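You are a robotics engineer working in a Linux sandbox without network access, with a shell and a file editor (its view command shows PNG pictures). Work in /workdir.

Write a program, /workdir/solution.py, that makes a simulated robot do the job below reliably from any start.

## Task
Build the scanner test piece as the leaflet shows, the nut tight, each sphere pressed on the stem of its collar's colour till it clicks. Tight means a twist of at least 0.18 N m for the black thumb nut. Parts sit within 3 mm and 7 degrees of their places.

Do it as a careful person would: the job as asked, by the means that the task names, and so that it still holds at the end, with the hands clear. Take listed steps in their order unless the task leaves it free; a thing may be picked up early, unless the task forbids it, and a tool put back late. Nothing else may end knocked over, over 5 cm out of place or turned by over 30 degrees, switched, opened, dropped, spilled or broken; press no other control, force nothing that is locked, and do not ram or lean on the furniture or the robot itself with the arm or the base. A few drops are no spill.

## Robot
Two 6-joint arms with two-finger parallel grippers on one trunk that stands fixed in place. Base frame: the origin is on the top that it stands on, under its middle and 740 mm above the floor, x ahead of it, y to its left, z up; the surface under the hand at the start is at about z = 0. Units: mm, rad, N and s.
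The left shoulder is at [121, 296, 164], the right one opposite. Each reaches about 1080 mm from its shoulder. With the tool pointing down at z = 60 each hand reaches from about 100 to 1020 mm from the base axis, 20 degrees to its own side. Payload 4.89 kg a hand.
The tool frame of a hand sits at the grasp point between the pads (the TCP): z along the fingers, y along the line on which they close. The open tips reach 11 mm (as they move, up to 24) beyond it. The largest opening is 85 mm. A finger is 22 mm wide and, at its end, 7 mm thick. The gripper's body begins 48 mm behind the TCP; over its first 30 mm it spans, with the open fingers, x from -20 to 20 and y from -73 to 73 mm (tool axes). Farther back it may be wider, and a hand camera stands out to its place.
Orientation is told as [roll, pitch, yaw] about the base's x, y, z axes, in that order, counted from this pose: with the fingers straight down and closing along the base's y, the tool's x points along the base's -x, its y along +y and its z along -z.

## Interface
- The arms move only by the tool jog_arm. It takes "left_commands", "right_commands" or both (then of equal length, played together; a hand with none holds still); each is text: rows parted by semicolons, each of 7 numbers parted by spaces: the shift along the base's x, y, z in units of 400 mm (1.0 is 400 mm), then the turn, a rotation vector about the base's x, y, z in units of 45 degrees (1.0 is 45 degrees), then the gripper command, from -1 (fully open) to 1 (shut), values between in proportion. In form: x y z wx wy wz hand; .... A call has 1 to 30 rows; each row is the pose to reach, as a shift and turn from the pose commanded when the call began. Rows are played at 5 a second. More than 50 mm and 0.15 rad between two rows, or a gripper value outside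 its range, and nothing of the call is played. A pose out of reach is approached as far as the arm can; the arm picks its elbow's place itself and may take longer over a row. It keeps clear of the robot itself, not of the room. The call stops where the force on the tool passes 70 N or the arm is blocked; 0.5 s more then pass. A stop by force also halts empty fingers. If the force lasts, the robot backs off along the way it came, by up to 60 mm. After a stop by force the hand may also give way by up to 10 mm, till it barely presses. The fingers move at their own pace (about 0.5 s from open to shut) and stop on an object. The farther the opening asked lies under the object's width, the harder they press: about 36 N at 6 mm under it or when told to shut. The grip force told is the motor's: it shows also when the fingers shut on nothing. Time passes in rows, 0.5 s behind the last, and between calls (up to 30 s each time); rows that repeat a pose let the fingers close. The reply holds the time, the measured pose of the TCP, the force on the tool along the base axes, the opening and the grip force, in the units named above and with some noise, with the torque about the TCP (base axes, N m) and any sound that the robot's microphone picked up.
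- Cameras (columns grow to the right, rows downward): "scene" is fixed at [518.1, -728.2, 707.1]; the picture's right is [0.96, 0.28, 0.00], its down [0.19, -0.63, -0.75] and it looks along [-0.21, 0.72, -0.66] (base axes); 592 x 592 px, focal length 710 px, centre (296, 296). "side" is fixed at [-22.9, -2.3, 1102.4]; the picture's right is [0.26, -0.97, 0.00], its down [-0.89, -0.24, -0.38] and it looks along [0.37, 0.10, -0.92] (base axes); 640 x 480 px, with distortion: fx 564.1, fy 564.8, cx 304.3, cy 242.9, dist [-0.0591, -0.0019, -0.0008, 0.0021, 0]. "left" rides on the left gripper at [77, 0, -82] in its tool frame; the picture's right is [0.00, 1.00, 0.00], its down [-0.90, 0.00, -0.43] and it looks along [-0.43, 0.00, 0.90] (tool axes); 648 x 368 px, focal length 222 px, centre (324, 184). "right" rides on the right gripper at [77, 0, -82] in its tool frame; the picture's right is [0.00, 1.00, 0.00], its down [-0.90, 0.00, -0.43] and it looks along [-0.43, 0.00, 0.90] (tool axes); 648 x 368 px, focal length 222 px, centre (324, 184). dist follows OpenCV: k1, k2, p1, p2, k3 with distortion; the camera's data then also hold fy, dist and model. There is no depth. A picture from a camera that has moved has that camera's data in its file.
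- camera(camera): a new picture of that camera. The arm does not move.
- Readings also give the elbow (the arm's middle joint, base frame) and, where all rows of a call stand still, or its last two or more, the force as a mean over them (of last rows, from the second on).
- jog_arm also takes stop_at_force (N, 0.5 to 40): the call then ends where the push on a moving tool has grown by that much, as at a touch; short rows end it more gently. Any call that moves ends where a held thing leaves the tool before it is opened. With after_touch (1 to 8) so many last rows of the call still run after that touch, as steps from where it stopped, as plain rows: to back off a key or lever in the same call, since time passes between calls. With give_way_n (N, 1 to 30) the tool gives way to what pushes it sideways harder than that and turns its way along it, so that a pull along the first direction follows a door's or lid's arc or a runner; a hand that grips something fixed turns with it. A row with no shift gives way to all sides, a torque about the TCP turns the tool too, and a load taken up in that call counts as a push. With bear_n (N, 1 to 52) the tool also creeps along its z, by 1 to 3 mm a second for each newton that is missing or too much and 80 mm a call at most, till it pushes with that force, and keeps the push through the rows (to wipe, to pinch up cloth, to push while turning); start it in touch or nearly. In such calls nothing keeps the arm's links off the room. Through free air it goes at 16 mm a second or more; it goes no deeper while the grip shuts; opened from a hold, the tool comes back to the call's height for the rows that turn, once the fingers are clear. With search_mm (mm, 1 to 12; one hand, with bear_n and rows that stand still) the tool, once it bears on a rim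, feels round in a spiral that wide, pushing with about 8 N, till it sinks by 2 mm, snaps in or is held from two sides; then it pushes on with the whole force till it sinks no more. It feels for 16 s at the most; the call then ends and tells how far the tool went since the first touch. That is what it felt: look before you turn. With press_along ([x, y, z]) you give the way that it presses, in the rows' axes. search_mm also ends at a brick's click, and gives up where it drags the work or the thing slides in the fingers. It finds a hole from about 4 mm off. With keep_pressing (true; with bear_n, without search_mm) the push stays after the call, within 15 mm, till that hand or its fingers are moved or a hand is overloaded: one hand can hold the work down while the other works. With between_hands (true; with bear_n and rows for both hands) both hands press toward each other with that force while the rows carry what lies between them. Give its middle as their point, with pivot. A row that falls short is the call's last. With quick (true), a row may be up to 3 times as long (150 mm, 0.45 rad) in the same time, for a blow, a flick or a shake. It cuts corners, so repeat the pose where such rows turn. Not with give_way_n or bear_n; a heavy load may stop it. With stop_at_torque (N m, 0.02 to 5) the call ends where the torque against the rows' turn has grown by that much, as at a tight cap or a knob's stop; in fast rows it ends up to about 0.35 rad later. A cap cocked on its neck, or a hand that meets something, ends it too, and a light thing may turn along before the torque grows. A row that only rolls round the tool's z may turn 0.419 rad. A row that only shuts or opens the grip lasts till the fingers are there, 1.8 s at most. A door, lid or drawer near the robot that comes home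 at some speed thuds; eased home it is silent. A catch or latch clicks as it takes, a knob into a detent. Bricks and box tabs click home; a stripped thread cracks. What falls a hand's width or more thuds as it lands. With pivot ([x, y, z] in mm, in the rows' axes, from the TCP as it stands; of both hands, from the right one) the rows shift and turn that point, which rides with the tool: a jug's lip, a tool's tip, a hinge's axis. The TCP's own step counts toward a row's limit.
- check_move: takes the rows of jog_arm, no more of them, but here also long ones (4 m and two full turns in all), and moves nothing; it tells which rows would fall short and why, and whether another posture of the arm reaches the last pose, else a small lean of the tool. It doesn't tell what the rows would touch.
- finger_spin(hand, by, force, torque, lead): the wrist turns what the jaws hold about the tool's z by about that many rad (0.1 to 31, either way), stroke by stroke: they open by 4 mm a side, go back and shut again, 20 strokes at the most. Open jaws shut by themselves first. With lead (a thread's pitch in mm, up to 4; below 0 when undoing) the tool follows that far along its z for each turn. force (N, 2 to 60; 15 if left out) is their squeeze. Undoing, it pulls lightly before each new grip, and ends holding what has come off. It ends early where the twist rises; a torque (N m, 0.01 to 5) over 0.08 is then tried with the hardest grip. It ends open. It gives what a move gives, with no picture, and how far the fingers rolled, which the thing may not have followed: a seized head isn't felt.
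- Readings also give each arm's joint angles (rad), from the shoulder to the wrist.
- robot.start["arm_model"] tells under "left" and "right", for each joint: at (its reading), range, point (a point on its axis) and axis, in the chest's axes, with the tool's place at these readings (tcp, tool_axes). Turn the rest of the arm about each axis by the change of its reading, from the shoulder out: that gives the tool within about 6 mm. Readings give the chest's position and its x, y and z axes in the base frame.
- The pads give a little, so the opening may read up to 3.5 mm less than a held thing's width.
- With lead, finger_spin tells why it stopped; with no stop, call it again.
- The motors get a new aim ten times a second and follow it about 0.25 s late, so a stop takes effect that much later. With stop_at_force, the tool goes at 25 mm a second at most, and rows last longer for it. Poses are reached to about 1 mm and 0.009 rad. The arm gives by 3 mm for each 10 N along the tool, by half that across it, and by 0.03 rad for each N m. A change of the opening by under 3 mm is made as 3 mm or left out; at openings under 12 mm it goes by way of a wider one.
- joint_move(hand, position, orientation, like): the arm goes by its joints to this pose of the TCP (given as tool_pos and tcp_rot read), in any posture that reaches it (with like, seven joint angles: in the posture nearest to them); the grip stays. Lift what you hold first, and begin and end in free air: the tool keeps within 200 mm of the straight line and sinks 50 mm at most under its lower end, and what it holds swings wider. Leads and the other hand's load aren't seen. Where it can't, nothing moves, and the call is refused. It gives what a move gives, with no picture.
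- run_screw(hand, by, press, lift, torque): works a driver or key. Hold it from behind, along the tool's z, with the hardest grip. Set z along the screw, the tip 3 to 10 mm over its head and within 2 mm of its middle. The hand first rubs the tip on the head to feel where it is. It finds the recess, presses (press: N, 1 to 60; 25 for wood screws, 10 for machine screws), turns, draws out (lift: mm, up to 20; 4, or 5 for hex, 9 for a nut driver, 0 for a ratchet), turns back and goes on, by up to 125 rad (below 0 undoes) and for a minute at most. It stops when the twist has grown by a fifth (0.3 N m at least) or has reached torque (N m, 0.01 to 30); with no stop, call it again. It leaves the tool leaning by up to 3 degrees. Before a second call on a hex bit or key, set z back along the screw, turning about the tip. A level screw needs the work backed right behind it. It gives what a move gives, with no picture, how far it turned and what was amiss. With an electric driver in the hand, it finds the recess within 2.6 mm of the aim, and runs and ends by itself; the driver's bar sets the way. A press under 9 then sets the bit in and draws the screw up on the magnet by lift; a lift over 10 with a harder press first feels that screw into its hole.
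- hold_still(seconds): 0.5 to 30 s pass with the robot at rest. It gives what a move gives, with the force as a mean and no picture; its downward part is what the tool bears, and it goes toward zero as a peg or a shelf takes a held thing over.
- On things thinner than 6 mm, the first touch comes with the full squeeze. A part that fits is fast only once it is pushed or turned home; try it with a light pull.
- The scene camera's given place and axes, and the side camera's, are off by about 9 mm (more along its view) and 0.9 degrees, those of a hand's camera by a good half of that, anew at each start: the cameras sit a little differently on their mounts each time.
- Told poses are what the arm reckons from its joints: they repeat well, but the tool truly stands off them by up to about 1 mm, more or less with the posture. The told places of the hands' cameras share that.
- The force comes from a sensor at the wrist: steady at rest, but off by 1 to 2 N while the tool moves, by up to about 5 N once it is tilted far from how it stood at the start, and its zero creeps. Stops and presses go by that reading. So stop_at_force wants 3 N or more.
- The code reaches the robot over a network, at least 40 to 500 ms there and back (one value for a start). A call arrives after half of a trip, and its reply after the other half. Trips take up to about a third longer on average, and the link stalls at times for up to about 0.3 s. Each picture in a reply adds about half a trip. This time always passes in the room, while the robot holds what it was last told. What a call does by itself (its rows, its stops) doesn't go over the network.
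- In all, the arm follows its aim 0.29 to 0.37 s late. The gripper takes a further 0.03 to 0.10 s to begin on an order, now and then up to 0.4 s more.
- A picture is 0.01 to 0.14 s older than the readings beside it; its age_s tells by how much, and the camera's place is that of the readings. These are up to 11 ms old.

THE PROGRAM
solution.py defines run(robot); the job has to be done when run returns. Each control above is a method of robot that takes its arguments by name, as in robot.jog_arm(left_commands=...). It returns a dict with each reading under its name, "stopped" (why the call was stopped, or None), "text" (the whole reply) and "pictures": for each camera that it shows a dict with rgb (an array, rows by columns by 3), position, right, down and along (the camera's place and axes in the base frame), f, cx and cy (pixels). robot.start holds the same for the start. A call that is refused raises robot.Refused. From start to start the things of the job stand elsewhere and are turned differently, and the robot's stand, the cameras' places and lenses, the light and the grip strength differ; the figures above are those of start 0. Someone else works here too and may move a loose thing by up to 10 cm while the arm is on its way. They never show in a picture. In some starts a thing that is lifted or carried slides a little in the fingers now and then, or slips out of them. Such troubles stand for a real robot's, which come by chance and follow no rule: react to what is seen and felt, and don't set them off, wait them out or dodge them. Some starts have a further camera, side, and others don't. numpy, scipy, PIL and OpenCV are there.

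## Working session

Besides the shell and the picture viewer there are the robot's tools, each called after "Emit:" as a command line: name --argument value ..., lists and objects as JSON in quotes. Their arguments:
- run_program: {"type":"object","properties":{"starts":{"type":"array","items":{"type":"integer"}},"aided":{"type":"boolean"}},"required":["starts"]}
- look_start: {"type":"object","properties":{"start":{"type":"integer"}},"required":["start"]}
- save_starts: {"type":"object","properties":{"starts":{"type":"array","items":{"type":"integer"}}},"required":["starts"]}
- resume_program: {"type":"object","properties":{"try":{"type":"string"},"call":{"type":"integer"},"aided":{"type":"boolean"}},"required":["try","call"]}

Start 0 reads:
time_s: 0.0
left_tool_pos: [597.8, 535.8, 247.5]
left_tcp_rot: [0.0, 0.002, 0.0]
left_contact_force: [0.0, 0.0, 0.0]
left_wrist_torque: [0.0, 0.0, 0.0]
left_finger_gap: 85.3
left_grip_force: 0.0
left_joint angles: [-0.457, 0.127, 0.0, 1.691, 1.817, 1.571, -0.457]
left_elbow: [110.7, 437.9, 586.0]
right_tool_pos: [559.4, -46.2, 336.9]
right_tcp_rot: [0.0, 0.0, 0.0]
right_contact_force: [0.0, 0.0, 0.0]
right_wrist_torque: [0.0, 0.0, 0.0]
right_finger_gap: 85.3
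right_grip_force: 0.0
right_joint angles: [0.426, 0.279, 0.0, 1.276, 1.555, 1.571, 0.426]
right_elbow: [164.1, -364.9, 573.0]
chest position: [-0.1, -0.1, 163.9]
chest axes: [[1.0, 0.0, 0.0], [0.0, 1.0, 0.0], [0.0, 0.0, 1.0]]
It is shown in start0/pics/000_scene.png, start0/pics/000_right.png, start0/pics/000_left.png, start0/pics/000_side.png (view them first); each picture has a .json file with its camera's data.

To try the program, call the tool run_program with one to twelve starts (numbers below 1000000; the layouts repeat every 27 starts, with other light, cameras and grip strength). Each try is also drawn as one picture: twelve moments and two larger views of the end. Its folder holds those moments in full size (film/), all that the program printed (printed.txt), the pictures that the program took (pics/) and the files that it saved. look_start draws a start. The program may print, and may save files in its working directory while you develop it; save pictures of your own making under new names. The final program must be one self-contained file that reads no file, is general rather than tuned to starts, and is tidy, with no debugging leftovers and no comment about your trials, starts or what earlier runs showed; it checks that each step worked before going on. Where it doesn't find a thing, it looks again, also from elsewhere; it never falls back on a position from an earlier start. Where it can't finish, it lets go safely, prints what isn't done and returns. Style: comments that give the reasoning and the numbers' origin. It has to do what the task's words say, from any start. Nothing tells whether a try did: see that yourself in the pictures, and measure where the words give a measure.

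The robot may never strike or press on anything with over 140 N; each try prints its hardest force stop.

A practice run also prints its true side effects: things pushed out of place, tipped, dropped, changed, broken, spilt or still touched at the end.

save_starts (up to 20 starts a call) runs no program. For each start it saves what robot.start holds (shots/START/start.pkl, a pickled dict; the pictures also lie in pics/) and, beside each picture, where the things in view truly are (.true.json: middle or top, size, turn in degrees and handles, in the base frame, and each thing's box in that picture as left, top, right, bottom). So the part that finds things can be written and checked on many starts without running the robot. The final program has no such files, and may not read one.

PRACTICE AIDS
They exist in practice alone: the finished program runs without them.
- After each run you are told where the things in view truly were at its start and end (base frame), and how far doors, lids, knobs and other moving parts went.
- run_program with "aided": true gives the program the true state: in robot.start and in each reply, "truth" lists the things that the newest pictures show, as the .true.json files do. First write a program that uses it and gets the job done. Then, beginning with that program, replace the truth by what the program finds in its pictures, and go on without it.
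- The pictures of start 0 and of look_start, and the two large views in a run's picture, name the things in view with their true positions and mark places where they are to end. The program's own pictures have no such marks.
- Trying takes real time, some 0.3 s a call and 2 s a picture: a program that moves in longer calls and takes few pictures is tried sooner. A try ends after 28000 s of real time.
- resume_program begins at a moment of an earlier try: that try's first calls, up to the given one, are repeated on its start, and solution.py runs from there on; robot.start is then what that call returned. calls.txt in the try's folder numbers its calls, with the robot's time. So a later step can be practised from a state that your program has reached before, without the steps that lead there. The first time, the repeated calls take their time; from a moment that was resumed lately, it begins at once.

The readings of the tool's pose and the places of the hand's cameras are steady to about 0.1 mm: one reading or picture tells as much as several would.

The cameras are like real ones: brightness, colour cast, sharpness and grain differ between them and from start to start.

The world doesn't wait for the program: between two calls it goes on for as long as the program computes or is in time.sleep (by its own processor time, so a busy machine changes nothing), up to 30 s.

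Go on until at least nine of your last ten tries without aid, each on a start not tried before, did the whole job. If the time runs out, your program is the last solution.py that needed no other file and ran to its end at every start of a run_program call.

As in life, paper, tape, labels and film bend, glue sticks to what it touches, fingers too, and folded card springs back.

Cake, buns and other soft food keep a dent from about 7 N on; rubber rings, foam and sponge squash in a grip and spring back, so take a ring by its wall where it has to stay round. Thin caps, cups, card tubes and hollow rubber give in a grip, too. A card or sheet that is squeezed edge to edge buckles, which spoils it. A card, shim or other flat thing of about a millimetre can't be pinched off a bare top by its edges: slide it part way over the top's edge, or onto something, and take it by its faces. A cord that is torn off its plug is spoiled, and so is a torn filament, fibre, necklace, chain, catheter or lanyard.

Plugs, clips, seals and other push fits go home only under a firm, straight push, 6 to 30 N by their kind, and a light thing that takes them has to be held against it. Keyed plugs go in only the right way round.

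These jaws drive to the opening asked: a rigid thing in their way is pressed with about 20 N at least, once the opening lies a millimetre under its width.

```bash
cd /workdir; ls -laR . | head -50; cat start0/pics/*.json; nproc; python3 -V
```

```text
.:
total 16
drwxr-xr-x  4 agent agent 4096 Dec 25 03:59 .
drwxr-xr-x 22 root  root  4096 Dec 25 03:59 ..
drwxr-xr-x  2 agent agent 4096 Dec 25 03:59 pics
drwxr-xr-x  3 agent agent 4096 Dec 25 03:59 start0

./pics:
total 8
drwxr-xr-x 2 agent agent 4096 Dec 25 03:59 .
drwxr-xr-x 4 agent agent 4096 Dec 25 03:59 ..

./start0:
total 12
drwxr-xr-x 3 agent agent 4096 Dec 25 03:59 .
drwxr-xr-x 4 agent agent 4096 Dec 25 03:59 ..
drwxr-xr-x 2 agent agent 4096 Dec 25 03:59 pics

./start0/pics:
total 1536
drwxr-xr-x 2 agent agent   4096 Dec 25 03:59 .
drwxr-xr-x 3 agent agent   4096 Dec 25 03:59 ..
-rw-r--r-- 1 agent agent    193 Jan  1  1970 000_left.json
-rw-r--r-- 1 agent agent 279603 Jan  1  1970 000_left.png
-rw-r--r-- 1 agent agent    191 Jan  1  1970 000_right.json
-rw-r--r-- 1 agent agent 296322 Jan  1  1970 000_right.png
-rw-r--r-- 1 agent agent    195 Jan  1  1970 000_scene.json
-rw-r--r-- 1 agent agent 559808 Jan  1  1970 000_scene.png
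-rw-r--r-- 1 agent agent    274 Jan  1  1970 000_side.json
-rw-r--r-- 1 agent agent 403107 Jan  1  1970 000_side.png
{"position": [520.8, 535.1, 328.8], "right": [0.0002, 1.0, -0.0012], "down": [0.9036, 0.0004, 0.4284], "along": [0.4284, -0.0011, -0.9036], "f": 222.4, "cx": 324.0, "cy": 184.0, "age_s": 0.044}{"position": [482.8, -46.5, 418.6], "right": [-0.0, 1.0, -0.0004], "down": [0.9026, 0.0002, 0.4305], "along": [0.4305, -0.0003, -0.9026], "f": 222.4, "cx": 324.0, "cy": 184.0, "age_s": 0.028}{"position": [518.1, -728.2, 707.1], "right": [0.9592, 0.2829, 0.0], "down": [0.1866, -0.6327, -0.7515], "along": [-0.2126, 0.7209, -0.6597], "f": 710.4, "cx": 296.0, "cy": 296.0, "age_s": 0.034}{"position": [-22.9, -2.3, 1102.4], "right": [0.2568, -0.9665, 0.0], "down": [-0.8925, -0.2372, -0.3836], "along": [0.3707, 0.0985, -0.9235], "f": 564.1, "cx": 304.3, "cy": 242.9, "fy": 564.8, "dist": [-0.0591, -0.0019, -0.0008, 0.0021, 0], "model": "radial", "age_s": 0.03}2
Python 3.13.15
```

View /workdir/start0/pics/000_scene.png

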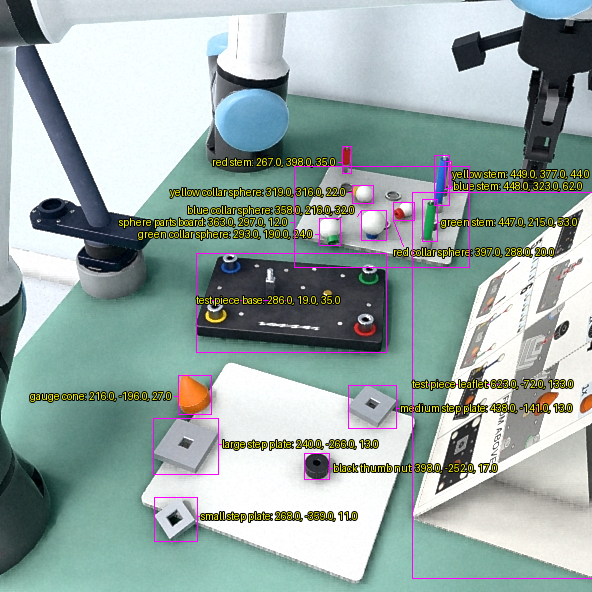

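View /workdir/start0/pics/000_right.png

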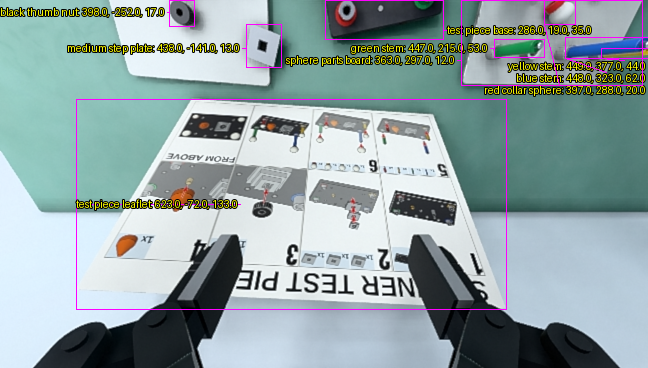

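View /workdir/start0/pics/000_left.png

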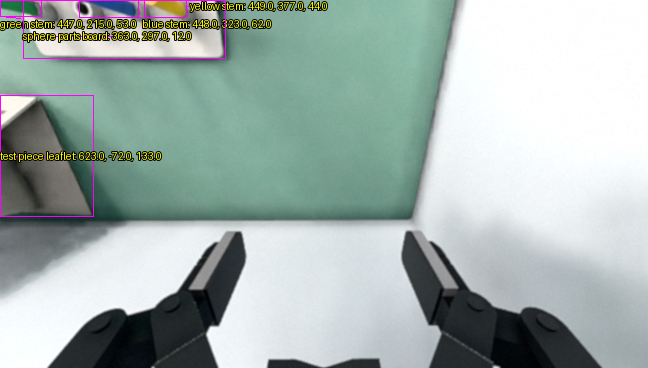

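View /workdir/start0/pics/000_side.png

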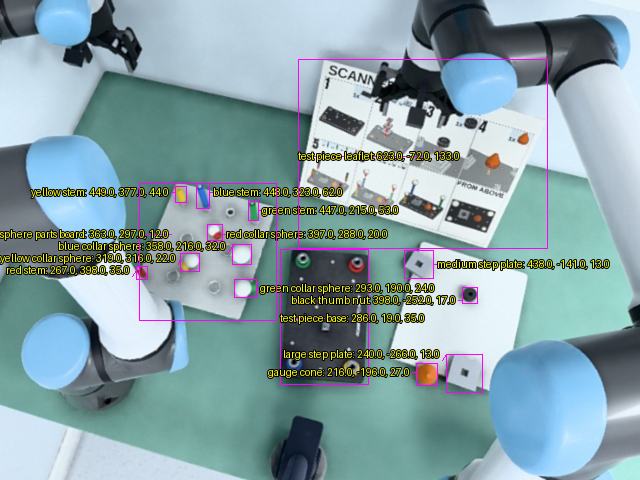

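Emit:
save_starts --starts '[0,1,2,3,4,5,6,7,8,9,10,11,12,13,14,15,16,17,18,19]'

```text
shots/0: start.pkl, pics/000_scene.true.json, pics/000_right.true.json, pics/000_left.true.json, pics/000_side.true.json
shots/1: start.pkl, pics/000_scene.true.json, pics/000_right.true.json, pics/000_left.true.json, pics/000_side.true.json
shots/2: start.pkl, pics/000_scene.true.json, pics/000_right.true.json, pics/000_left.true.json, pics/000_side.true.json
shots/3: start.pkl, pics/000_scene.true.json, pics/000_right.true.json, pics/000_left.true.json, pics/000_side.true.json
shots/4: start.pkl, pics/000_scene.true.json, pics/000_right.true.json, pics/000_left.true.json, pics/000_side.true.json
shots/5: start.pkl, pics/000_scene.true.json, pics/000_right.true.json, pics/000_left.true.json, pics/000_side.true.json
shots/6: start.pkl, pics/000_scene.true.json, pics/000_right.true.json, pics/000_left.true.json, pics/000_side.true.json
shots/7: start.pkl, pics/000_scene.true.json, pics/000_right.true.json, pics/000_left.true.json, pics/000_side.true.json
shots/8: start.pkl, pics/000_scene.true.json, pics/000_right.true.json, pics/000_left.true.json, pics/000_side.true.json
shots/9: start.pkl, pics/000_scene.true.json, pics/000_right.true.json, pics/000_left.true.json, pics/000_side.true.json
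shots/10: start.pkl, pics/000_scene.true.json, pics/000_right.true.json, pics/000_left.true.json, pics/000_side.true.json
shots/11: start.pkl, pics/000_scene.true.json, pics/000_right.true.json, pics/000_left.true.json, pics/000_side.true.json
shots/12: start.pkl, pics/000_scene.true.json, pics/000_right.true.json, pics/000_left.true.json, pics/000_side.true.json
shots/13: start.pkl, pics/000_scene.true.json, pics/000_right.true.json, pics/000_left.true.json, pics/000_side.true.json
shots/14: start.pkl, pics/000_scene.true.json, pics/000_right.true.json, pics/000_left.true.json, pics/000_side.true.json
shots/15: start.pkl, pics/000_scene.true.json, pics/000_right.true.json, pics/000_left.true.json, pics/000_side.true.json
shots/16: start.pkl, pics/000_scene.true.json, pics/000_right.true.json, pics/000_left.true.json, pics/000_side.true.json
shots/17: start.pkl, pics/000_scene.true.json, pics/000_right.true.json, pics/000_left.true.json, pics/000_side.true.json
shots/18: start.pkl, pics/000_scene.true.json, pics/000_right.true.json, pics/000_left.true.json, pics/000_side.true.json
shots/19: start.pkl, pics/000_scene.true.json, pics/000_right.true.json, pics/000_left.true.json, pics/000_side.true.json
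```

```bash
cd /workdir; ls -R shots | head -40; cat shots/0/pics/*scene.true.json
```

```text
shots:
0
1
10
11
12
13
14
15
16
17
18
19
2
3
4
5
6
7
8
9

shots/0:
pics
start.pkl

shots/0/pics:
000_left.json
000_left.png
000_left.true.json
000_right.json
000_right.png
000_right.true.json
000_scene.json
000_scene.png
000_scene.true.json
000_side.json
000_side.png
000_side.true.json

{"time_s": 0.0, "things": [{"name": "test piece base", "centre": [286.0, 19.0, 35.0], "size": [260.0, 160.0, 69.0], "yaw": 10.0, "tilt": 0, "foot_top_z": [0.0, 69.0], "box": [196, 253, 386, 352]}, {"name": "red stem", "centre": [267.0, 398.0, 35.0], "size": [15.0, 15.0, 54.0], "yaw": 37.0, "tilt": 0, "foot_top_z": [8.0, 62.0], "box": [342, 146, 351, 173]}, {"name": "yellow stem", "centre": [449.0, 377.0, 44.0], "size": [15.0, 15.0, 72.0], "yaw": -91.0, "tilt": 0, "foot_top_z": [8.0, 80.0], "box": [445, 161, 451, 188]}, {"name": "green stem", "centre": [447.0, 215.0, 53.0], "size": [15.0, 15.0, 90.0], "yaw": -91.0, "tilt": 0, "foot_top_z": [8.0, 98.0], "box": [422, 199, 437, 241]}, {"name": "blue stem", "centre": [448.0, 323.0, 62.0], "size": [15.0, 15.0, 108.0], "yaw": -91.0, "tilt": 0, "foot_top_z": [8.0, 116.0], "box": [434, 155, 449, 205]}, {"name": "large step plate", "centre": [240.0, -266.0, 13.0], "size": [56.0, 56.0, 10.0], "yaw": -6.0, "tilt": 0, "foot_top_z": [8.0, 18.0], "box": [153, 418, 218, 474]}, {"name": "medium step plate", "centre": [438.0, -141.0, 13.0], "size": [44.0, 44.0, 10.0], "yaw": 161.0, "tilt": 0, "foot_top_z": [8.0, 18.0], "box": [348, 385, 396, 428]}, {"name": "small step plate", "centre": [268.0, -359.0, 11.0], "size": [32.0, 32.0, 10.0], "yaw": -35.0, "tilt": 16, "foot_top_z": [0.0, 22.0], "box": [154, 497, 197, 541]}, {"name": "gauge cone", "centre": [216.0, -196.0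, 27.0], "size": [40.0, 40.0, 44.0], "yaw": -38.0, "tilt": 17, "foot_top_z": [-2.0, 56.0], "box": [178, 375, 211, 414]}, {"name": "red collar sphere", "centre": [397.0, 288.0, 20.0], "size": [25.0, 25.0, 33.0], "yaw": -129.0, "tilt": 81, "foot_top_z": [5.0, 35.0], "box": [393, 202, 414, 220]}, {"name": "yellow collar sphere", "centre": [319.0, 316.0, 22.0], "size": [30.0, 30.0, 38.0], "yaw": 143.0, "tilt": 75, "foot_top_z": [3.0, 41.0], "box": [352, 185, 373, 203]}, {"name": "green collar sphere", "centre": [293.0, 190.0, 24.0], "size": [35.0, 35.0, 43.0], "yaw": -57.0, "tilt": 59, "foot_top_z": [-3.0, 50.0], "box": [319, 218, 340, 245]}, {"name": "blue collar sphere", "centre": [358.0, 216.0, 32.0], "size": [40.0, 40.0, 48.0], "yaw": -161.0, "tilt": 0, "foot_top_z": [8.0, 56.0], "box": [361, 210, 386, 240]}, {"name": "black thumb nut", "centre": [398.0, -252.0, 17.0], "size": [28.0, 28.0, 17.0], "yaw": 105.0, "tilt": 0, "foot_top_z": [8.0, 25.0], "box": [304, 453, 329, 479]}, {"name": "test piece leaflet", "centre": [623.0, -72.0, 133.0], "size": [420.0, 193.0, 265.0], "yaw": -94.0, "tilt": 0, "foot_top_z": [0.0, 265.0], "box": [412, 192, 592, 578]}, {"name": "sphere parts board", "centre": [363.0, 297.0, 12.0], "size": [230.0, 260.0, 24.0], "yaw": -91.0, "tilt": 0, "foot_top_z": [0.0, 24.0], "box": [294, 166, 469, 267]}]}
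```

Emit:
save_starts --starts '[20,21,22,23,24,25,26,27,28,29,30,31,32,33,34,35,36,37,38,39]'

```text
shots/20: start.pkl, pics/000_scene.true.json, pics/000_right.true.json, pics/000_left.true.json, pics/000_side.true.json
shots/21: start.pkl, pics/000_scene.true.json, pics/000_right.true.json, pics/000_left.true.json, pics/000_side.true.json
shots/22: start.pkl, pics/000_scene.true.json, pics/000_right.true.json, pics/000_left.true.json, pics/000_side.true.json
shots/23: start.pkl, pics/000_scene.true.json, pics/000_right.true.json, pics/000_left.true.json, pics/000_side.true.json
shots/24: start.pkl, pics/000_scene.true.json, pics/000_right.true.json, pics/000_left.true.json, pics/000_side.true.json
shots/25: start.pkl, pics/000_scene.true.json, pics/000_right.true.json, pics/000_left.true.json, pics/000_side.true.json
shots/26: start.pkl, pics/000_scene.true.json, pics/000_right.true.json, pics/000_left.true.json, pics/000_side.true.json
shots/27: start.pkl, pics/000_scene.true.json, pics/000_right.true.json, pics/000_left.true.json, pics/000_side.true.json
shots/28: start.pkl, pics/000_scene.true.json, pics/000_right.true.json, pics/000_left.true.json, pics/000_side.true.json
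shots/29: start.pkl, pics/000_scene.true.json, pics/000_right.true.json, pics/000_left.true.json, pics/000_side.true.json
shots/30: start.pkl, pics/000_scene.true.json, pics/000_right.true.json, pics/000_left.true.json, pics/000_side.true.json
shots/31: start.pkl, pics/000_scene.true.json, pics/000_right.true.json, pics/000_left.true.json, pics/000_side.true.json
shots/32: start.pkl, pics/000_scene.true.json, pics/000_right.true.json, pics/000_left.true.json, pics/000_side.true.json
shots/33: start.pkl, pics/000_scene.true.json, pics/000_right.true.json, pics/000_left.true.json, pics/000_side.true.json
shots/34: start.pkl, pics/000_scene.true.json, pics/000_right.true.json, pics/000_left.true.json, pics/000_side.true.json
shots/35: start.pkl, pics/000_scene.true.json, pics/000_right.true.json, pics/000_left.true.json, pics/000_side.true.json
shots/36: start.pkl, pics/000_scene.true.json, pics/000_right.true.json, pics/000_left.true.json, pics/000_side.true.json
shots/37: start.pkl, pics/000_scene.true.json, pics/000_right.true.json, pics/000_left.true.json, pics/000_side.true.json
shots/38: start.pkl, pics/000_scene.true.json, pics/000_right.true.json, pics/000_left.true.json, pics/000_side.true.json
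shots/39: start.pkl, pics/000_scene.true.json, pics/000_right.true.json, pics/000_left.true.json, pics/000_side.true.json
```

```bash
cd /workdir; cat > ov.py <<'E'
import json,sys,pickle,glob
from PIL import Image
import numpy as np
for s in range(0,30):
    th={}
    for f in glob.glob(f'shots/{s}/pics/*.true.json'):
        for t in json.load(open(f))['things']: th[t['name']]=t
    d=pickle.load(open(f'shots/{s}/start.pkl','rb'))
    print('---',s,list(d['pictures']),d['left_tool_pos'],d['right_tool_pos'],d['chest position'])
    for n,t in th.items(): print('   ',n,t['centre'],t['size'],t['yaw'],t['tilt'],t['foot_top_z'],{k:v for k,v in t.items() if k not in('name','centre','size','yaw','tilt','foot_top_z','box')})
E
python3 ov.py | head -150; python3 -c "
import pickle
d=pickle.load(open('shots/0/start.pkl','rb'))
for k,v in d.items():
    if k!='pictures': print(k,':',v)
print({k:(v if k!='rgb' else v.shape) for k,v in d['pictures']['side'].items()})
"; pip list 2>/dev/null
```

```text
--- 0 ['scene', 'right', 'left', 'side'] [597.8, 535.8, 247.5] [559.4, -46.2, 336.9] [-0.1, -0.1, 163.9]
    test piece base [286.0, 19.0, 35.0] [260.0, 160.0, 69.0] 10.0 0 [0.0, 69.0] {}
    red stem [267.0, 398.0, 35.0] [15.0, 15.0, 54.0] 37.0 0 [8.0, 62.0] {}
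    yellow stem [449.0, 377.0, 44.0] [15.0, 15.0, 72.0] -91.0 0 [8.0, 80.0] {}
    green stem [447.0, 215.0, 53.0] [15.0, 15.0, 90.0] -91.0 0 [8.0, 98.0] {}
    blue stem [448.0, 323.0, 62.0] [15.0, 15.0, 108.0] -91.0 0 [8.0, 116.0] {}
    large step plate [240.0, -266.0, 13.0] [56.0, 56.0, 10.0] -6.0 0 [8.0, 18.0] {}
    medium step plate [438.0, -141.0, 13.0] [44.0, 44.0, 10.0] 161.0 0 [8.0, 18.0] {}
    small step plate [268.0, -359.0, 11.0] [32.0, 32.0, 10.0] -35.0 16 [0.0, 22.0] {}
    gauge cone [216.0, -196.0, 27.0] [40.0, 40.0, 44.0] -38.0 17 [-2.0, 56.0] {}
    red collar sphere [397.0, 288.0, 20.0] [25.0, 25.0, 33.0] -129.0 81 [5.0, 35.0] {}
    yellow collar sphere [319.0, 316.0, 22.0] [30.0, 30.0, 38.0] 143.0 75 [3.0, 41.0] {}
    green collar sphere [293.0, 190.0, 24.0] [35.0, 35.0, 43.0] -57.0 59 [-3.0, 50.0] {}
    blue collar sphere [358.0, 216.0, 32.0] [40.0, 40.0, 48.0] -161.0 0 [8.0, 56.0] {}
    black thumb nut [398.0, -252.0, 17.0] [28.0, 28.0, 17.0] 105.0 0 [8.0, 25.0] {}
    test piece leaflet [623.0, -72.0, 133.0] [420.0, 193.0, 265.0] -94.0 0 [0.0, 265.0] {}
    sphere parts board [363.0, 297.0, 12.0] [230.0, 260.0, 24.0] -91.0 0 [0.0, 24.0] {}
--- 1 ['scene', 'right', 'left', 'side'] [415.0, 465.1, 312.6] [384.6, 52.7, 323.5] [-0.1, -0.1, 164.0]
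    test piece base [325.0, 69.0, 35.0] [260.0, 160.0, 69.0] -91.0 0 [0.0, 69.0] {}
    red stem [217.0, 445.0, 35.0] [15.0, 15.0, 54.0] -166.0 0 [8.0, 62.0] {}
    yellow stem [399.0, 421.0, 44.0] [15.0, 15.0, 72.0] -90.0 0 [8.0, 80.0] {}
    green stem [399.0, 259.0, 53.0] [15.0, 15.0, 90.0] -90.0 0 [8.0, 98.0] {}
    blue stem [399.0, 367.0, 62.0] [15.0, 15.0, 108.0] -90.0 0 [8.0, 116.0] {}
    large step plate [337.0, -288.0, 13.0] [56.0, 56.0, 10.0] -174.0 0 [8.0, 18.0] {}
    medium step plate [234.0, -115.0, 13.0] [44.0, 44.0, 10.0] 159.0 0 [8.0, 18.0] {}
    small step plate [450.0, -239.0, 11.0] [32.0, 32.0, 10.0] 143.0 16 [0.0, 22.0] {}
    gauge cone [170.0, -277.0, 27.0] [40.0, 40.0, 44.0] -87.0 16 [0.0, 54.0] {}
    red collar sphere [208.0, 285.0, 20.0] [25.0, 25.0, 33.0] 128.0 81 [5.0, 35.0] {}
    yellow collar sphere [392.0, 537.0, 14.0] [30.0, 30.0, 38.0] 136.0 75 [-11.0, 39.0] {}
    green collar sphere [429.0, 325.0, 25.0] [35.0, 35.0, 43.0] 179.0 84 [5.0, 45.0] {}
    blue collar sphere [265.0, 318.0, 32.0] [40.0, 40.0, 48.0] 25.0 0 [8.0, 56.0] {}
    black thumb nut [433.0, -133.0, 17.0] [28.0, 28.0, 17.0] -125.0 0 [8.0, 25.0] {}
    test piece leaflet [578.0, 47.0, 133.0] [420.0, 193.0, 265.0] -91.0 0 [0.0, 265.0] {}
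    sphere parts board [314.0, 340.0, 12.0] [230.0, 260.0, 24.0] -90.0 0 [0.0, 24.0] {}
--- 2 ['scene', 'right', 'left', 'side'] [589.8, 361.9, 314.4] [607.7, -183.2, 280.1] [-0.1, 0.1, 164.1]
    test piece base [292.0, 9.0, 35.0] [260.0, 160.0, 69.0] -144.0 0 [0.0, 69.0] {}
    red stem [478.0, 415.0, 27.0] [15.0, 15.0, 54.0] -104.0 0 [0.0, 54.0] {}
    yellow stem [449.0, 371.0, 44.0] [15.0, 15.0, 72.0] -90.0 0 [8.0, 80.0] {}
    green stem [449.0, 209.0, 53.0] [15.0, 15.0, 90.0] -90.0 0 [8.0, 98.0] {}
    blue stem [449.0, 317.0, 62.0] [15.0, 15.0, 108.0] -90.0 0 [8.0, 116.0] {}
    large step plate [444.0, -229.0, 13.0] [56.0, 56.0, 10.0] 48.0 0 [8.0, 18.0] {}
    medium step plate [453.0, -380.0, 13.0] [44.0, 44.0, 10.0] 129.0 0 [8.0, 18.0] {}
    small step plate [360.0, -364.0, 13.0] [32.0, 32.0, 10.0] 129.0 0 [8.0, 18.0] {}
    gauge cone [273.0, -282.0, 30.0] [40.0, 40.0, 44.0] 37.0 0 [8.0, 53.0] {}
    red collar sphere [486.0, 265.0, 20.0] [25.0, 25.0, 33.0] -138.0 81 [5.0, 35.0] {}
    yellow collar sphere [350.0, 180.0, 22.0] [30.0, 30.0, 38.0] -174.0 75 [3.0, 41.0] {}
    green collar sphere [303.0, 422.0, 16.0] [35.0, 35.0, 43.0] 84.0 70 [-14.0, 47.0] {}
    blue collar sphere [303.0, 284.0, 32.0] [40.0, 40.0, 48.0] 27.0 0 [8.0, 56.0] {}
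    black thumb nut [227.0, -197.0, 12.0] [28.0, 28.0, 17.0] 157.0 41 [-6.0, 30.0] {}
    test piece leaflet [607.0, 3.0, 133.0] [420.0, 193.0, 265.0] -90.0 0 [0.0, 265.0] {}
    gauge parts board [364.0, -270.0, 4.0] [230.0, 260.0, 8.0] -90.0 0 [0.0, 8.0] {}
--- 3 ['scene', 'right', 'left', 'side'] [401.6, 508.5, 320.0] [388.5, -3.4, 353.1] [-0.1, -0.0, 163.9]
    test piece base [252.0, 30.0, 35.0] [260.0, 160.0, 69.0] -25.0 0 [0.0, 69.0] {}
    red stem [227.0, 207.0, 35.0] [15.0, 15.0, 54.0] -51.0 0 [8.0, 62.0] {}
    yellow stem [349.0, 371.0, 44.0] [15.0, 15.0, 72.0] -90.0 0 [8.0, 80.0] {}
    green stem [349.0, 209.0, 53.0] [15.0, 15.0, 90.0] -90.0 0 [8.0, 98.0] {}
    blue stem [349.0, 317.0, 62.0] [15.0, 15.0, 108.0] -90.0 0 [8.0, 116.0] {}
    large step plate [255.0, -343.0, 13.0] [56.0, 56.0, 10.0] -10.0 0 [8.0, 18.0] {}
    medium step plate [263.0, -232.0, 13.0] [44.0, 44.0, 10.0] -112.0 0 [8.0, 18.0] {}
    small step plate [364.0, -360.0, 11.0] [32.0, 32.0, 10.0] 61.0 16 [0.0, 22.0] {}
    gauge cone [181.0, -338.0, 30.0] [40.0, 40.0, 44.0] 168.0 0 [8.0, 53.0] {}
    red collar sphere [147.0, 225.0, 20.0] [25.0, 25.0, 33.0] 85.0 81 [5.0, 35.0] {}
    yellow collar sphere [517.0, 334.0, 14.0] [30.0, 30.0, 38.0] -35.0 74 [-11.0, 39.0] {}
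    green collar sphere [280.0, 385.0, 24.0] [35.0, 35.0, 43.0] -98.0 70 [1.0, 48.0] {}
    blue collar sphere [191.0, 536.0, 18.0] [40.0, 40.0, 48.0] -4.0 65 [-16.0, 53.0] {}
    black thumb nut [184.0, -150.0, 17.0] [28.0, 28.0, 17.0] -134.0 0 [8.0, 25.0] {}
    test piece leaflet [526.0, -2.0, 133.0] [420.0, 193.0, 265.0] -91.0 0 [0.0, 265.0] {}
    sphere parts board [264.0, 290.0, 12.0] [230.0, 260.0, 24.0] -90.0 0 [0.0, 24.0] {}
--- 4 ['scene', 'right', 'left', 'side'] [569.4, 518.3, 248.7] [387.7, 30.5, 336.5] [-0.0, 0.1, 164.1]
    test piece base [310.0, 94.0, 35.0] [260.0, 160.0, 69.0] -28.0 0 [0.0, 69.0] {}
    red stem [290.0, 434.0, 35.0] [15.0, 15.0, 54.0] 121.0 0 [8.0, 62.0] {}
    yellow stem [430.0, 488.0, 44.0] [15.0, 15.0, 72.0] -86.0 0 [8.0, 80.0] {}
    green stem [440.0, 326.0, 53.0] [15.0, 15.0, 90.0] -86.0 0 [8.0, 98.0] {}
    blue stem [433.0, 434.0, 62.0] [15.0, 15.0, 108.0] -86.0 0 [8.0, 116.0] {}
    large step plate [293.0, -265.0, 13.0] [56.0, 56.0, 10.0] -154.0 0 [8.0, 18.0] {}
    medium step plate [369.0, -274.0, 13.0] [44.0, 44.0, 10.0] 15.0 0 [8.0, 18.0] {}
    small step plate [497.0, -218.0, 10.0] [32.0, 32.0, 10.0] 160.0 15 [0.0, 20.0] {}
    gauge cone [353.0, -186.0, 30.0] [40.0, 40.0, 44.0] -7.0 0 [8.0, 53.0] {}
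    red collar sphere [418.0, 217.0, 12.0] [25.0, 25.0, 33.0] -155.0 81 [-8.0, 32.0] {}
    yellow collar sphere [474.0, 430.0, 22.0] [30.0, 30.0, 38.0] -99.0 75 [3.0, 41.0] {}
    green collar sphere [401.0, 304.0, 24.0] [35.0, 35.0, 43.0] 84.0 70 [0.0, 48.0] {}
    blue collar sphere [349.0, 474.0, 32.0] [40.0, 40.0, 48.0] 100.0 0 [8.0, 56.0] {}
    black thumb nut [454.0, -293.0, 17.0] [28.0, 28.0, 17.0] -78.0 0 [8.0, 25.0] {}
    sphere parts board [350.0, 402.0, 12.0] [230.0, 260.0, 24.0] -86.0 0 [0.0, 24.0] {}
    test piece leaflet [615.0, 146.0, 133.0] [420.0, 193.0, 265.0] -90.0 0 [0.0, 265.0] {}
--- 5 ['scene', 'right', 'left', 'side'] [615.2, 427.2, 248.2] [549.9, -112.2, 250.4] [0.0, -0.1, 164.1]
    test piece base [279.0, 6.0, 35.0] [260.0, 160.0, 69.0] -8.0 0 [0.0, 69.0] {}
    red stem [220.0, 419.0, 7.0] [15.0, 15.0, 54.0] 21.0 90 [-2.0, 16.0] {}
    yellow stem [437.0, 364.0, 44.0] [15.0, 15.0, 72.0] -87.0 0 [8.0, 80.0] {}
    green stem [444.0, 202.0, 53.0] [15.0, 15.0, 90.0] -87.0 0 [8.0, 98.0] {}
    blue stem [440.0, 310.0, 62.0] [15.0, 15.0, 108.0] -87.0 0 [8.0, 116.0] {}
    large step plate [504.0, -272.0, 10.0] [56.0, 56.0, 10.0] -142.0 8 [0.0, 21.0] {}
    medium step plate [246.0, -397.0, 9.0] [44.0, 44.0, 10.0] 100.0 10 [0.0, 18.0] {}
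    small step plate [338.0, -141.0, 11.0] [32.0, 32.0, 10.0] -76.0 18 [0.0, 22.0] {}
    gauge cone [294.0, -236.0, 30.0] [40.0, 40.0, 44.0] 25.0 0 [8.0, 53.0] {}
    red collar sphere [408.0, 205.0, 20.0] [25.0, 25.0, 33.0] 105.0 81 [5.0, 35.0] {}
    yellow collar sphere [339.0, 212.0, 22.0] [30.0, 30.0, 38.0] -44.0 75 [3.0, 41.0] {}
    green collar sphere [245.0, 157.0, 23.0] [35.0, 35.0, 43.0] -71.0 40 [-6.0, 51.0] {}
    blue collar sphere [389.0, 319.0, 32.0] [40.0, 40.0, 48.0] 18.0 0 [8.0, 56.0] {}
    black thumb nut [485.0, -365.0, 13.0] [28.0, 28.0, 17.0] 151.0 45 [-6.0, 32.0] {}
    test piece leaflet [608.0, 99.0, 133.0] [420.0, 193.0, 265.0] -91.0 0 [0.0, 265.0] {}
    gauge parts board [355.0, -263.0, 4.0] [230.0, 260.0, 8.0] -94.0 0 [0.0, 8.0] {}
--- 6 ['scene', 'right', 'left', 'side'] [333.6, 513.9, 336.2] [474.4, 12.9, 334.2] [0.0, 0.0, 164.0]
    test piece base [335.0, 109.0, 35.0] [260.0, 160.0, 69.0] -112.0 0 [0.0, 69.0] {}
    red stem [434.0, 389.0, 35.0] [15.0, 15.0, 54.0] -51.0 0 [8.0, 62.0] {}
    yellow stem [453.0, 474.0, 44.0] [15.0, 15.0, 72.0] -94.0 0 [8.0, 80.0] {}
    green stem [441.0, 312.0, 53.0] [15.0, 15.0, 90.0] -94.0 0 [8.0, 98.0] {}
    blue stem [449.0, 420.0, 62.0] [15.0, 15.0, 108.0] -94.0 0 [8.0, 116.0] {}
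    large step plate [466.0, -287.0, 12.0] [56.0, 56.0, 10.0] -16.0 13 [0.0, 25.0] {}
    medium step plate [259.0, -161.0, 13.0] [44.0, 44.0, 10.0] 82.0 0 [8.0, 18.0] {}
    small step plate [399.0, -102.0, 13.0] [32.0, 32.0, 10.0] 115.0 0 [8.0, 18.0] {}
    gauge cone [349.0, -212.0, 30.0] [40.0, 40.0, 44.0] 38.0 0 [8.0, 53.0] {}
    red collar sphere [329.0, 500.0, 20.0] [25.0, 25.0, 33.0] -56.0 81 [5.0, 35.0] {}
    yellow collar sphere [276.0, 487.0, 22.0] [30.0, 30.0, 38.0] 143.0 75 [3.0, 41.0] {}
    green collar sphere [400.0, 370.0, 24.0] [35.0, 35.0, 43.0] -29.0 70 [-1.0, 50.0] {}
    blue collar sphere [285.0, 338.0, 32.0] [40.0, 40.0, 48.0] -109.0 0 [8.0, 56.0] {}
    black thumb nut [331.0, -121.0, 17.0] [28.0, 28.0, 17.0] -138.0 0 [8.0, 25.0] {}
    test piece leaflet [628.0, 76.0, 133.0] [420.0, 193.0, 265.0] -88.0 0 [0.0, 265.0] {}
    sphere parts board [362.0, 399.0, 12.0] [230.0, 260.0, 24.0] -94.0 0 [0.0, 24.0] {}
--- 7 ['scene', 'right', 'left', 'side'] [579.8, 554.9, 262.2] [554.7, -81.3, 302.7] [-0.0, 0.1, 163.9]
    test piece base [344.0, 64.0, 35.0] [260.0, 160.0, 69.0] -178.0 0 [0.0, 69.0] {}
    red stem [467.0, 211.0, 27.0] [15.0, 15.0, 54.0] 1.0 0 [0.0, 54.0] {}
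    yellow stem [449.0, 421.0, 44.0] [15.0, 15.0, 72.0] -90.0 0 [8.0, 80.0] {}
    green stem [449.0, 259.0, 53.0] [15.0, 15.0, 90.0] -90.0 0 [8.0, 98.0] {}
    blue stem [449.0, 367.0, 62.0] [15.0, 15.0, 108.0] -90.0 0 [8.0, 116.0] {}
    large step plate [480.0, -300.0, 13.0] [56.0, 56.0, 10.0] -114.0 0 [8.0, 18.0] {}
    medium step plate [342.0, -256.0, 13.0] [44.0, 44.0, 10.0] 85.0 0 [8.0, 18.0] {}
    small step plate [331.0, -163.0, 13.0] [32.0, 32.0, 10.0] -119.0 0 [8.0, 18.0] {}
    gauge cone [345.0, -322.0, 30.0] [40.0, 40.0, 44.0] 85.0 0 [8.0, 53.0] {}
    red collar sphere [234.0, 212.0, 14.0] [25.0, 25.0, 33.0] -106.0 105 [-3.0, 30.0] {}
    yellow collar sphere [242.0, 477.0, 14.0] [30.0, 30.0, 38.0] 40.0 75 [-5.0, 33.0] {}
    green collar sphere [411.0, 246.0, 24.0] [35.0, 35.0, 43.0] 17.0 70 [0.0, 48.0] {}
    blue collar sphere [324.0, 314.0, 32.0] [40.0, 40.0, 48.0] -110.0 0 [8.0, 56.0] {}
    black thumb nut [277.0, -335.0, 13.0] [28.0, 28.0, 17.0] -14.0 44 [-6.0, 32.0] {}
    test piece leaflet [613.0, 12.0, 133.0] [420.0, 193.0, 265.0] -89.0 0 [0.0, 265.0] {}
    gauge parts board [364.0, -209.0, 4.0] [230.0, 260.0, 8.0] -87.0 0 [0.0, 8.0] {}
--- 8 ['scene', 'right', 'left', 'side'] [275.2, 666.1, 343.9] [384.7, 56.2, 295.6] [-0.1, -0.0, 164.0]
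    test piece base [221.0, 65.0, 35.0] [260.0, 160.0, 69.0] -106.0 0 [0.0, 69.0] {}
    red stem [191.0, 252.0, 35.0] [15.0, 15.0, 54.0] 78.0 0 [8.0, 62.0] {}
    yellow stem [399.0, 421.0, 44.0] [15.0, 15.0, 72.0] -90.0 0 [8.0, 80.0] {}
    green stem [399.0, 259.0, 53.0] [15.0, 15.0, 90.0] -90.0 0 [8.0, 98.0] {}
    blue stem [399.0, 367.0, 62.0] [15.0, 15.0, 108.0] -90.0 0 [8.0, 116.0] {}
    large step plate [452.0, -325.0, 11.0] [56.0, 56.0, 10.0] 179.0 13 [0.0, 22.0] {}
    medium step plate [218.0, -147.0, 13.0] [44.0, 44.0, 10.0] 0.0 0 [8.0, 18.0] {}
    small step plate [416.0, -265.0, 13.0] [32.0, 32.0, 10.0] -76.0 0 [8.0, 18.0] {}
    gauge cone [172.0, -249.0, 27.0] [40.0, 40.0, 44.0] 34.0 15 [-2.0, 56.0] {}
    red collar sphere [283.0, 335.0, 20.0] [25.0, 25.0, 33.0] 90.0 81 [5.0, 35.0] {}
    yellow collar sphere [263.0, 279.0, 22.0] [30.0, 30.0, 38.0] -42.0 75 [3.0, 41.0] {}
    green collar sphere [520.0, 449.0, 16.0] [35.0, 35.0, 43.0] -147.0 69 [-11.0, 44.0] {}
    blue collar sphere [218.0, 443.0, 32.0] [40.0, 40.0, 48.0] 145.0 0 [8.0, 56.0] {}
stopped : None
text : time_s: 0.0
left_tool_pos: [597.8, 535.8, 247.5]
left_tcp_rot: [0.0, 0.002, 0.0]
left_contact_force: [0.0, 0.0, 0.0]
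left_wrist_torque: [0.0, 0.0, 0.0]
left_finger_gap: 85.3
left_grip_force: 0.0
left_joint angles: [-0.457, 0.127, 0.0, 1.691, 1.817, 1.571, -0.457]
left_elbow: [110.7, 437.9, 586.0]
right_tool_pos: [559.4, -46.2, 336.9]
right_tcp_rot: [0.0, 0.0, 0.0]
right_contact_force: [0.0, 0.0, 0.0]
right_wrist_torque: [0.0, 0.0, 0.0]
right_finger_gap: 85.3
right_grip_force: 0.0
right_joint angles: [0.426, 0.279, 0.0, 1.276, 1.555, 1.571, 0.426]
right_elbow: [164.1, -364.9, 573.0]
chest position: [-0.1, -0.1, 163.9]
chest axes: [[1.0, 0.0, 0.0], [0.0, 1.0, 0.0], [0.0, 0.0, 1.0]]
time_s : 0.0
left_tool_pos : [597.8, 535.8, 247.5]
left_tcp_rot : [0.0, 0.002, 0.0]
left_contact_force : [0.0, 0.0, 0.0]
left_wrist_torque : [0.0, 0.0, 0.0]
left_finger_gap : 85.3
left_grip_force : 0.0
left_joint angles : [-0.457, 0.127, 0.0, 1.691, 1.817, 1.571, -0.457]
left_elbow : [110.7, 437.9, 586.0]
right_tool_pos : [559.4, -46.2, 336.9]
right_tcp_rot : [0.0, 0.0, 0.0]
right_contact_force : [0.0, 0.0, 0.0]
right_wrist_torque : [0.0, 0.0, 0.0]
right_finger_gap : 85.3
right_grip_force : 0.0
right_joint angles : [0.426, 0.279, 0.0, 1.276, 1.555, 1.571, 0.426]
right_elbow : [164.1, -364.9, 573.0]
chest position : [-0.1, -0.1, 163.9]
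chest axes : [[1.0, 0.0, 0.0], [0.0, 1.0, 0.0], [0.0, 0.0, 1.0]]
arm_model : {'left': {'at': [-0.45815, 0.12706, 0.0, 1.6907, 1.81619, 1.57115, -0.4578], 'range': [[-2.96706, 2.96706], [-1.65806, 1.95477], [0.0, 0.0], [0.03491, 2.86234], [-1.15192, 4.76475], [-2.96706, 2.96706], [-3.05433, 3.05433]], 'point': [[60.0, 420.0, 0.0], [121.0, 296.2, 0.0], [121.0, 296.2, 0.0], [111.4, 437.5, 421.6], [452.3, 605.6, 325.8], [508.5, 491.7, 325.8], [598.0, 535.9, 225.6]], 'axis': [[0.0, 0.0, -1.0], [-0.4422, 0.8969, 0.0], [0.0, 0.0, 0.0], [-0.4422, 0.8969, 0.0], [0.4422, -0.8969, 0.0], [0.8969, 0.4422, -0.0016], [0.0016, 0.0004, 1.0]], 'slides': [False, False, False, False, False, False, False], 'tcp': [597.8, 535.8, 83.6], 'tool_axes': [[-1.0, -0.0002, 0.0016], [-0.0002, 1.0, -0.0004], [-0.0016, -0.0004, -1.0]]}, 'right': {'at': [0.42603, 0.27873, 0.0, 1.27636, 1.55579, 1.57062, 0.42586], 'range': [[-2.96706, 2.96706], [-1.65806, 1.95477], [0.0, 0.0], [0.03491, 2.86234], [-1.15192, 4.76475], [-2.96706, 2.96706], [-3.05433, 3.05433]], 'point': [[60.0, -420.0, 0.0], [3.0, -294.3, 0.0], [3.0, -294.3, 0.0], [163.6, -365.3, 408.6], [520.5, -203.3, 414.8], [468.0, -87.7, 414.8], [559.1, -46.3, 314.9]], 'axis': [[0.0, 0.0, 1.0], [-0.4133, 0.9106, 0.0], [0.0, 0.0, 0.0], [-0.4133, 0.9106, 0.0], [0.4133, -0.9106, 0.0], [-0.9106, -0.4133, -0.0008], [0.0007, 0.0005, -1.0]], 'slides': [False, False, False, False, False, False, False], 'tcp': [559.2, -46.2, 172.9], 'tool_axes': [[-1.0, -0.0002, -0.0007], [-0.0002, 1.0, 0.0005], [0.0007, 0.0005, -1.0]]}}
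{'position': array([ -22.9,   -2.3, 1102.4]), 'right': array([ 0.2568, -0.9665,  0.    ]), 'down': array([-0.8925, -0.2372, -0.3836]), 'along': array([ 0.3707,  0.0985, -0.9235]), 'f': 564.1, 'cx': 304.3, 'cy': 242.9, 'fy': 564.8, 'dist': array([-0.0591, -0.0019, -0.0008,  0.0021,  0.    ]), 'model': 'radial', 'age_s': 0.03, 'rgb': (480, 640, 3)}Traceback (most recent call last):
  File "/workdir/ov.py", line 10, in <module>
    for n,t in th.items(): print('   ',n,t['centre'],t['size'],t['yaw'],t['tilt'],t['foot_top_z'],{k:v for k,v in t.items() if k not in('name','centre','size','yaw','tilt','foot_top_z','box')})
                           ~~~~~^^^^^^^^^^^^^^^^^^^^^^^^^^^^^^^^^^^^^^^^^^^^^^^^^^^^^^^^^^^^^^^^^^^^^^^^^^^^^^^^^^^^^^^^^^^^^^^^^^^^^^^^^^^^^^^^^^^^^^^^^^^^^^^^^^^^^^^^^^^^^^^^^^^^^^^^^^^^^^^^^
BrokenPipeError: [Errno 32] Broken pipe
```

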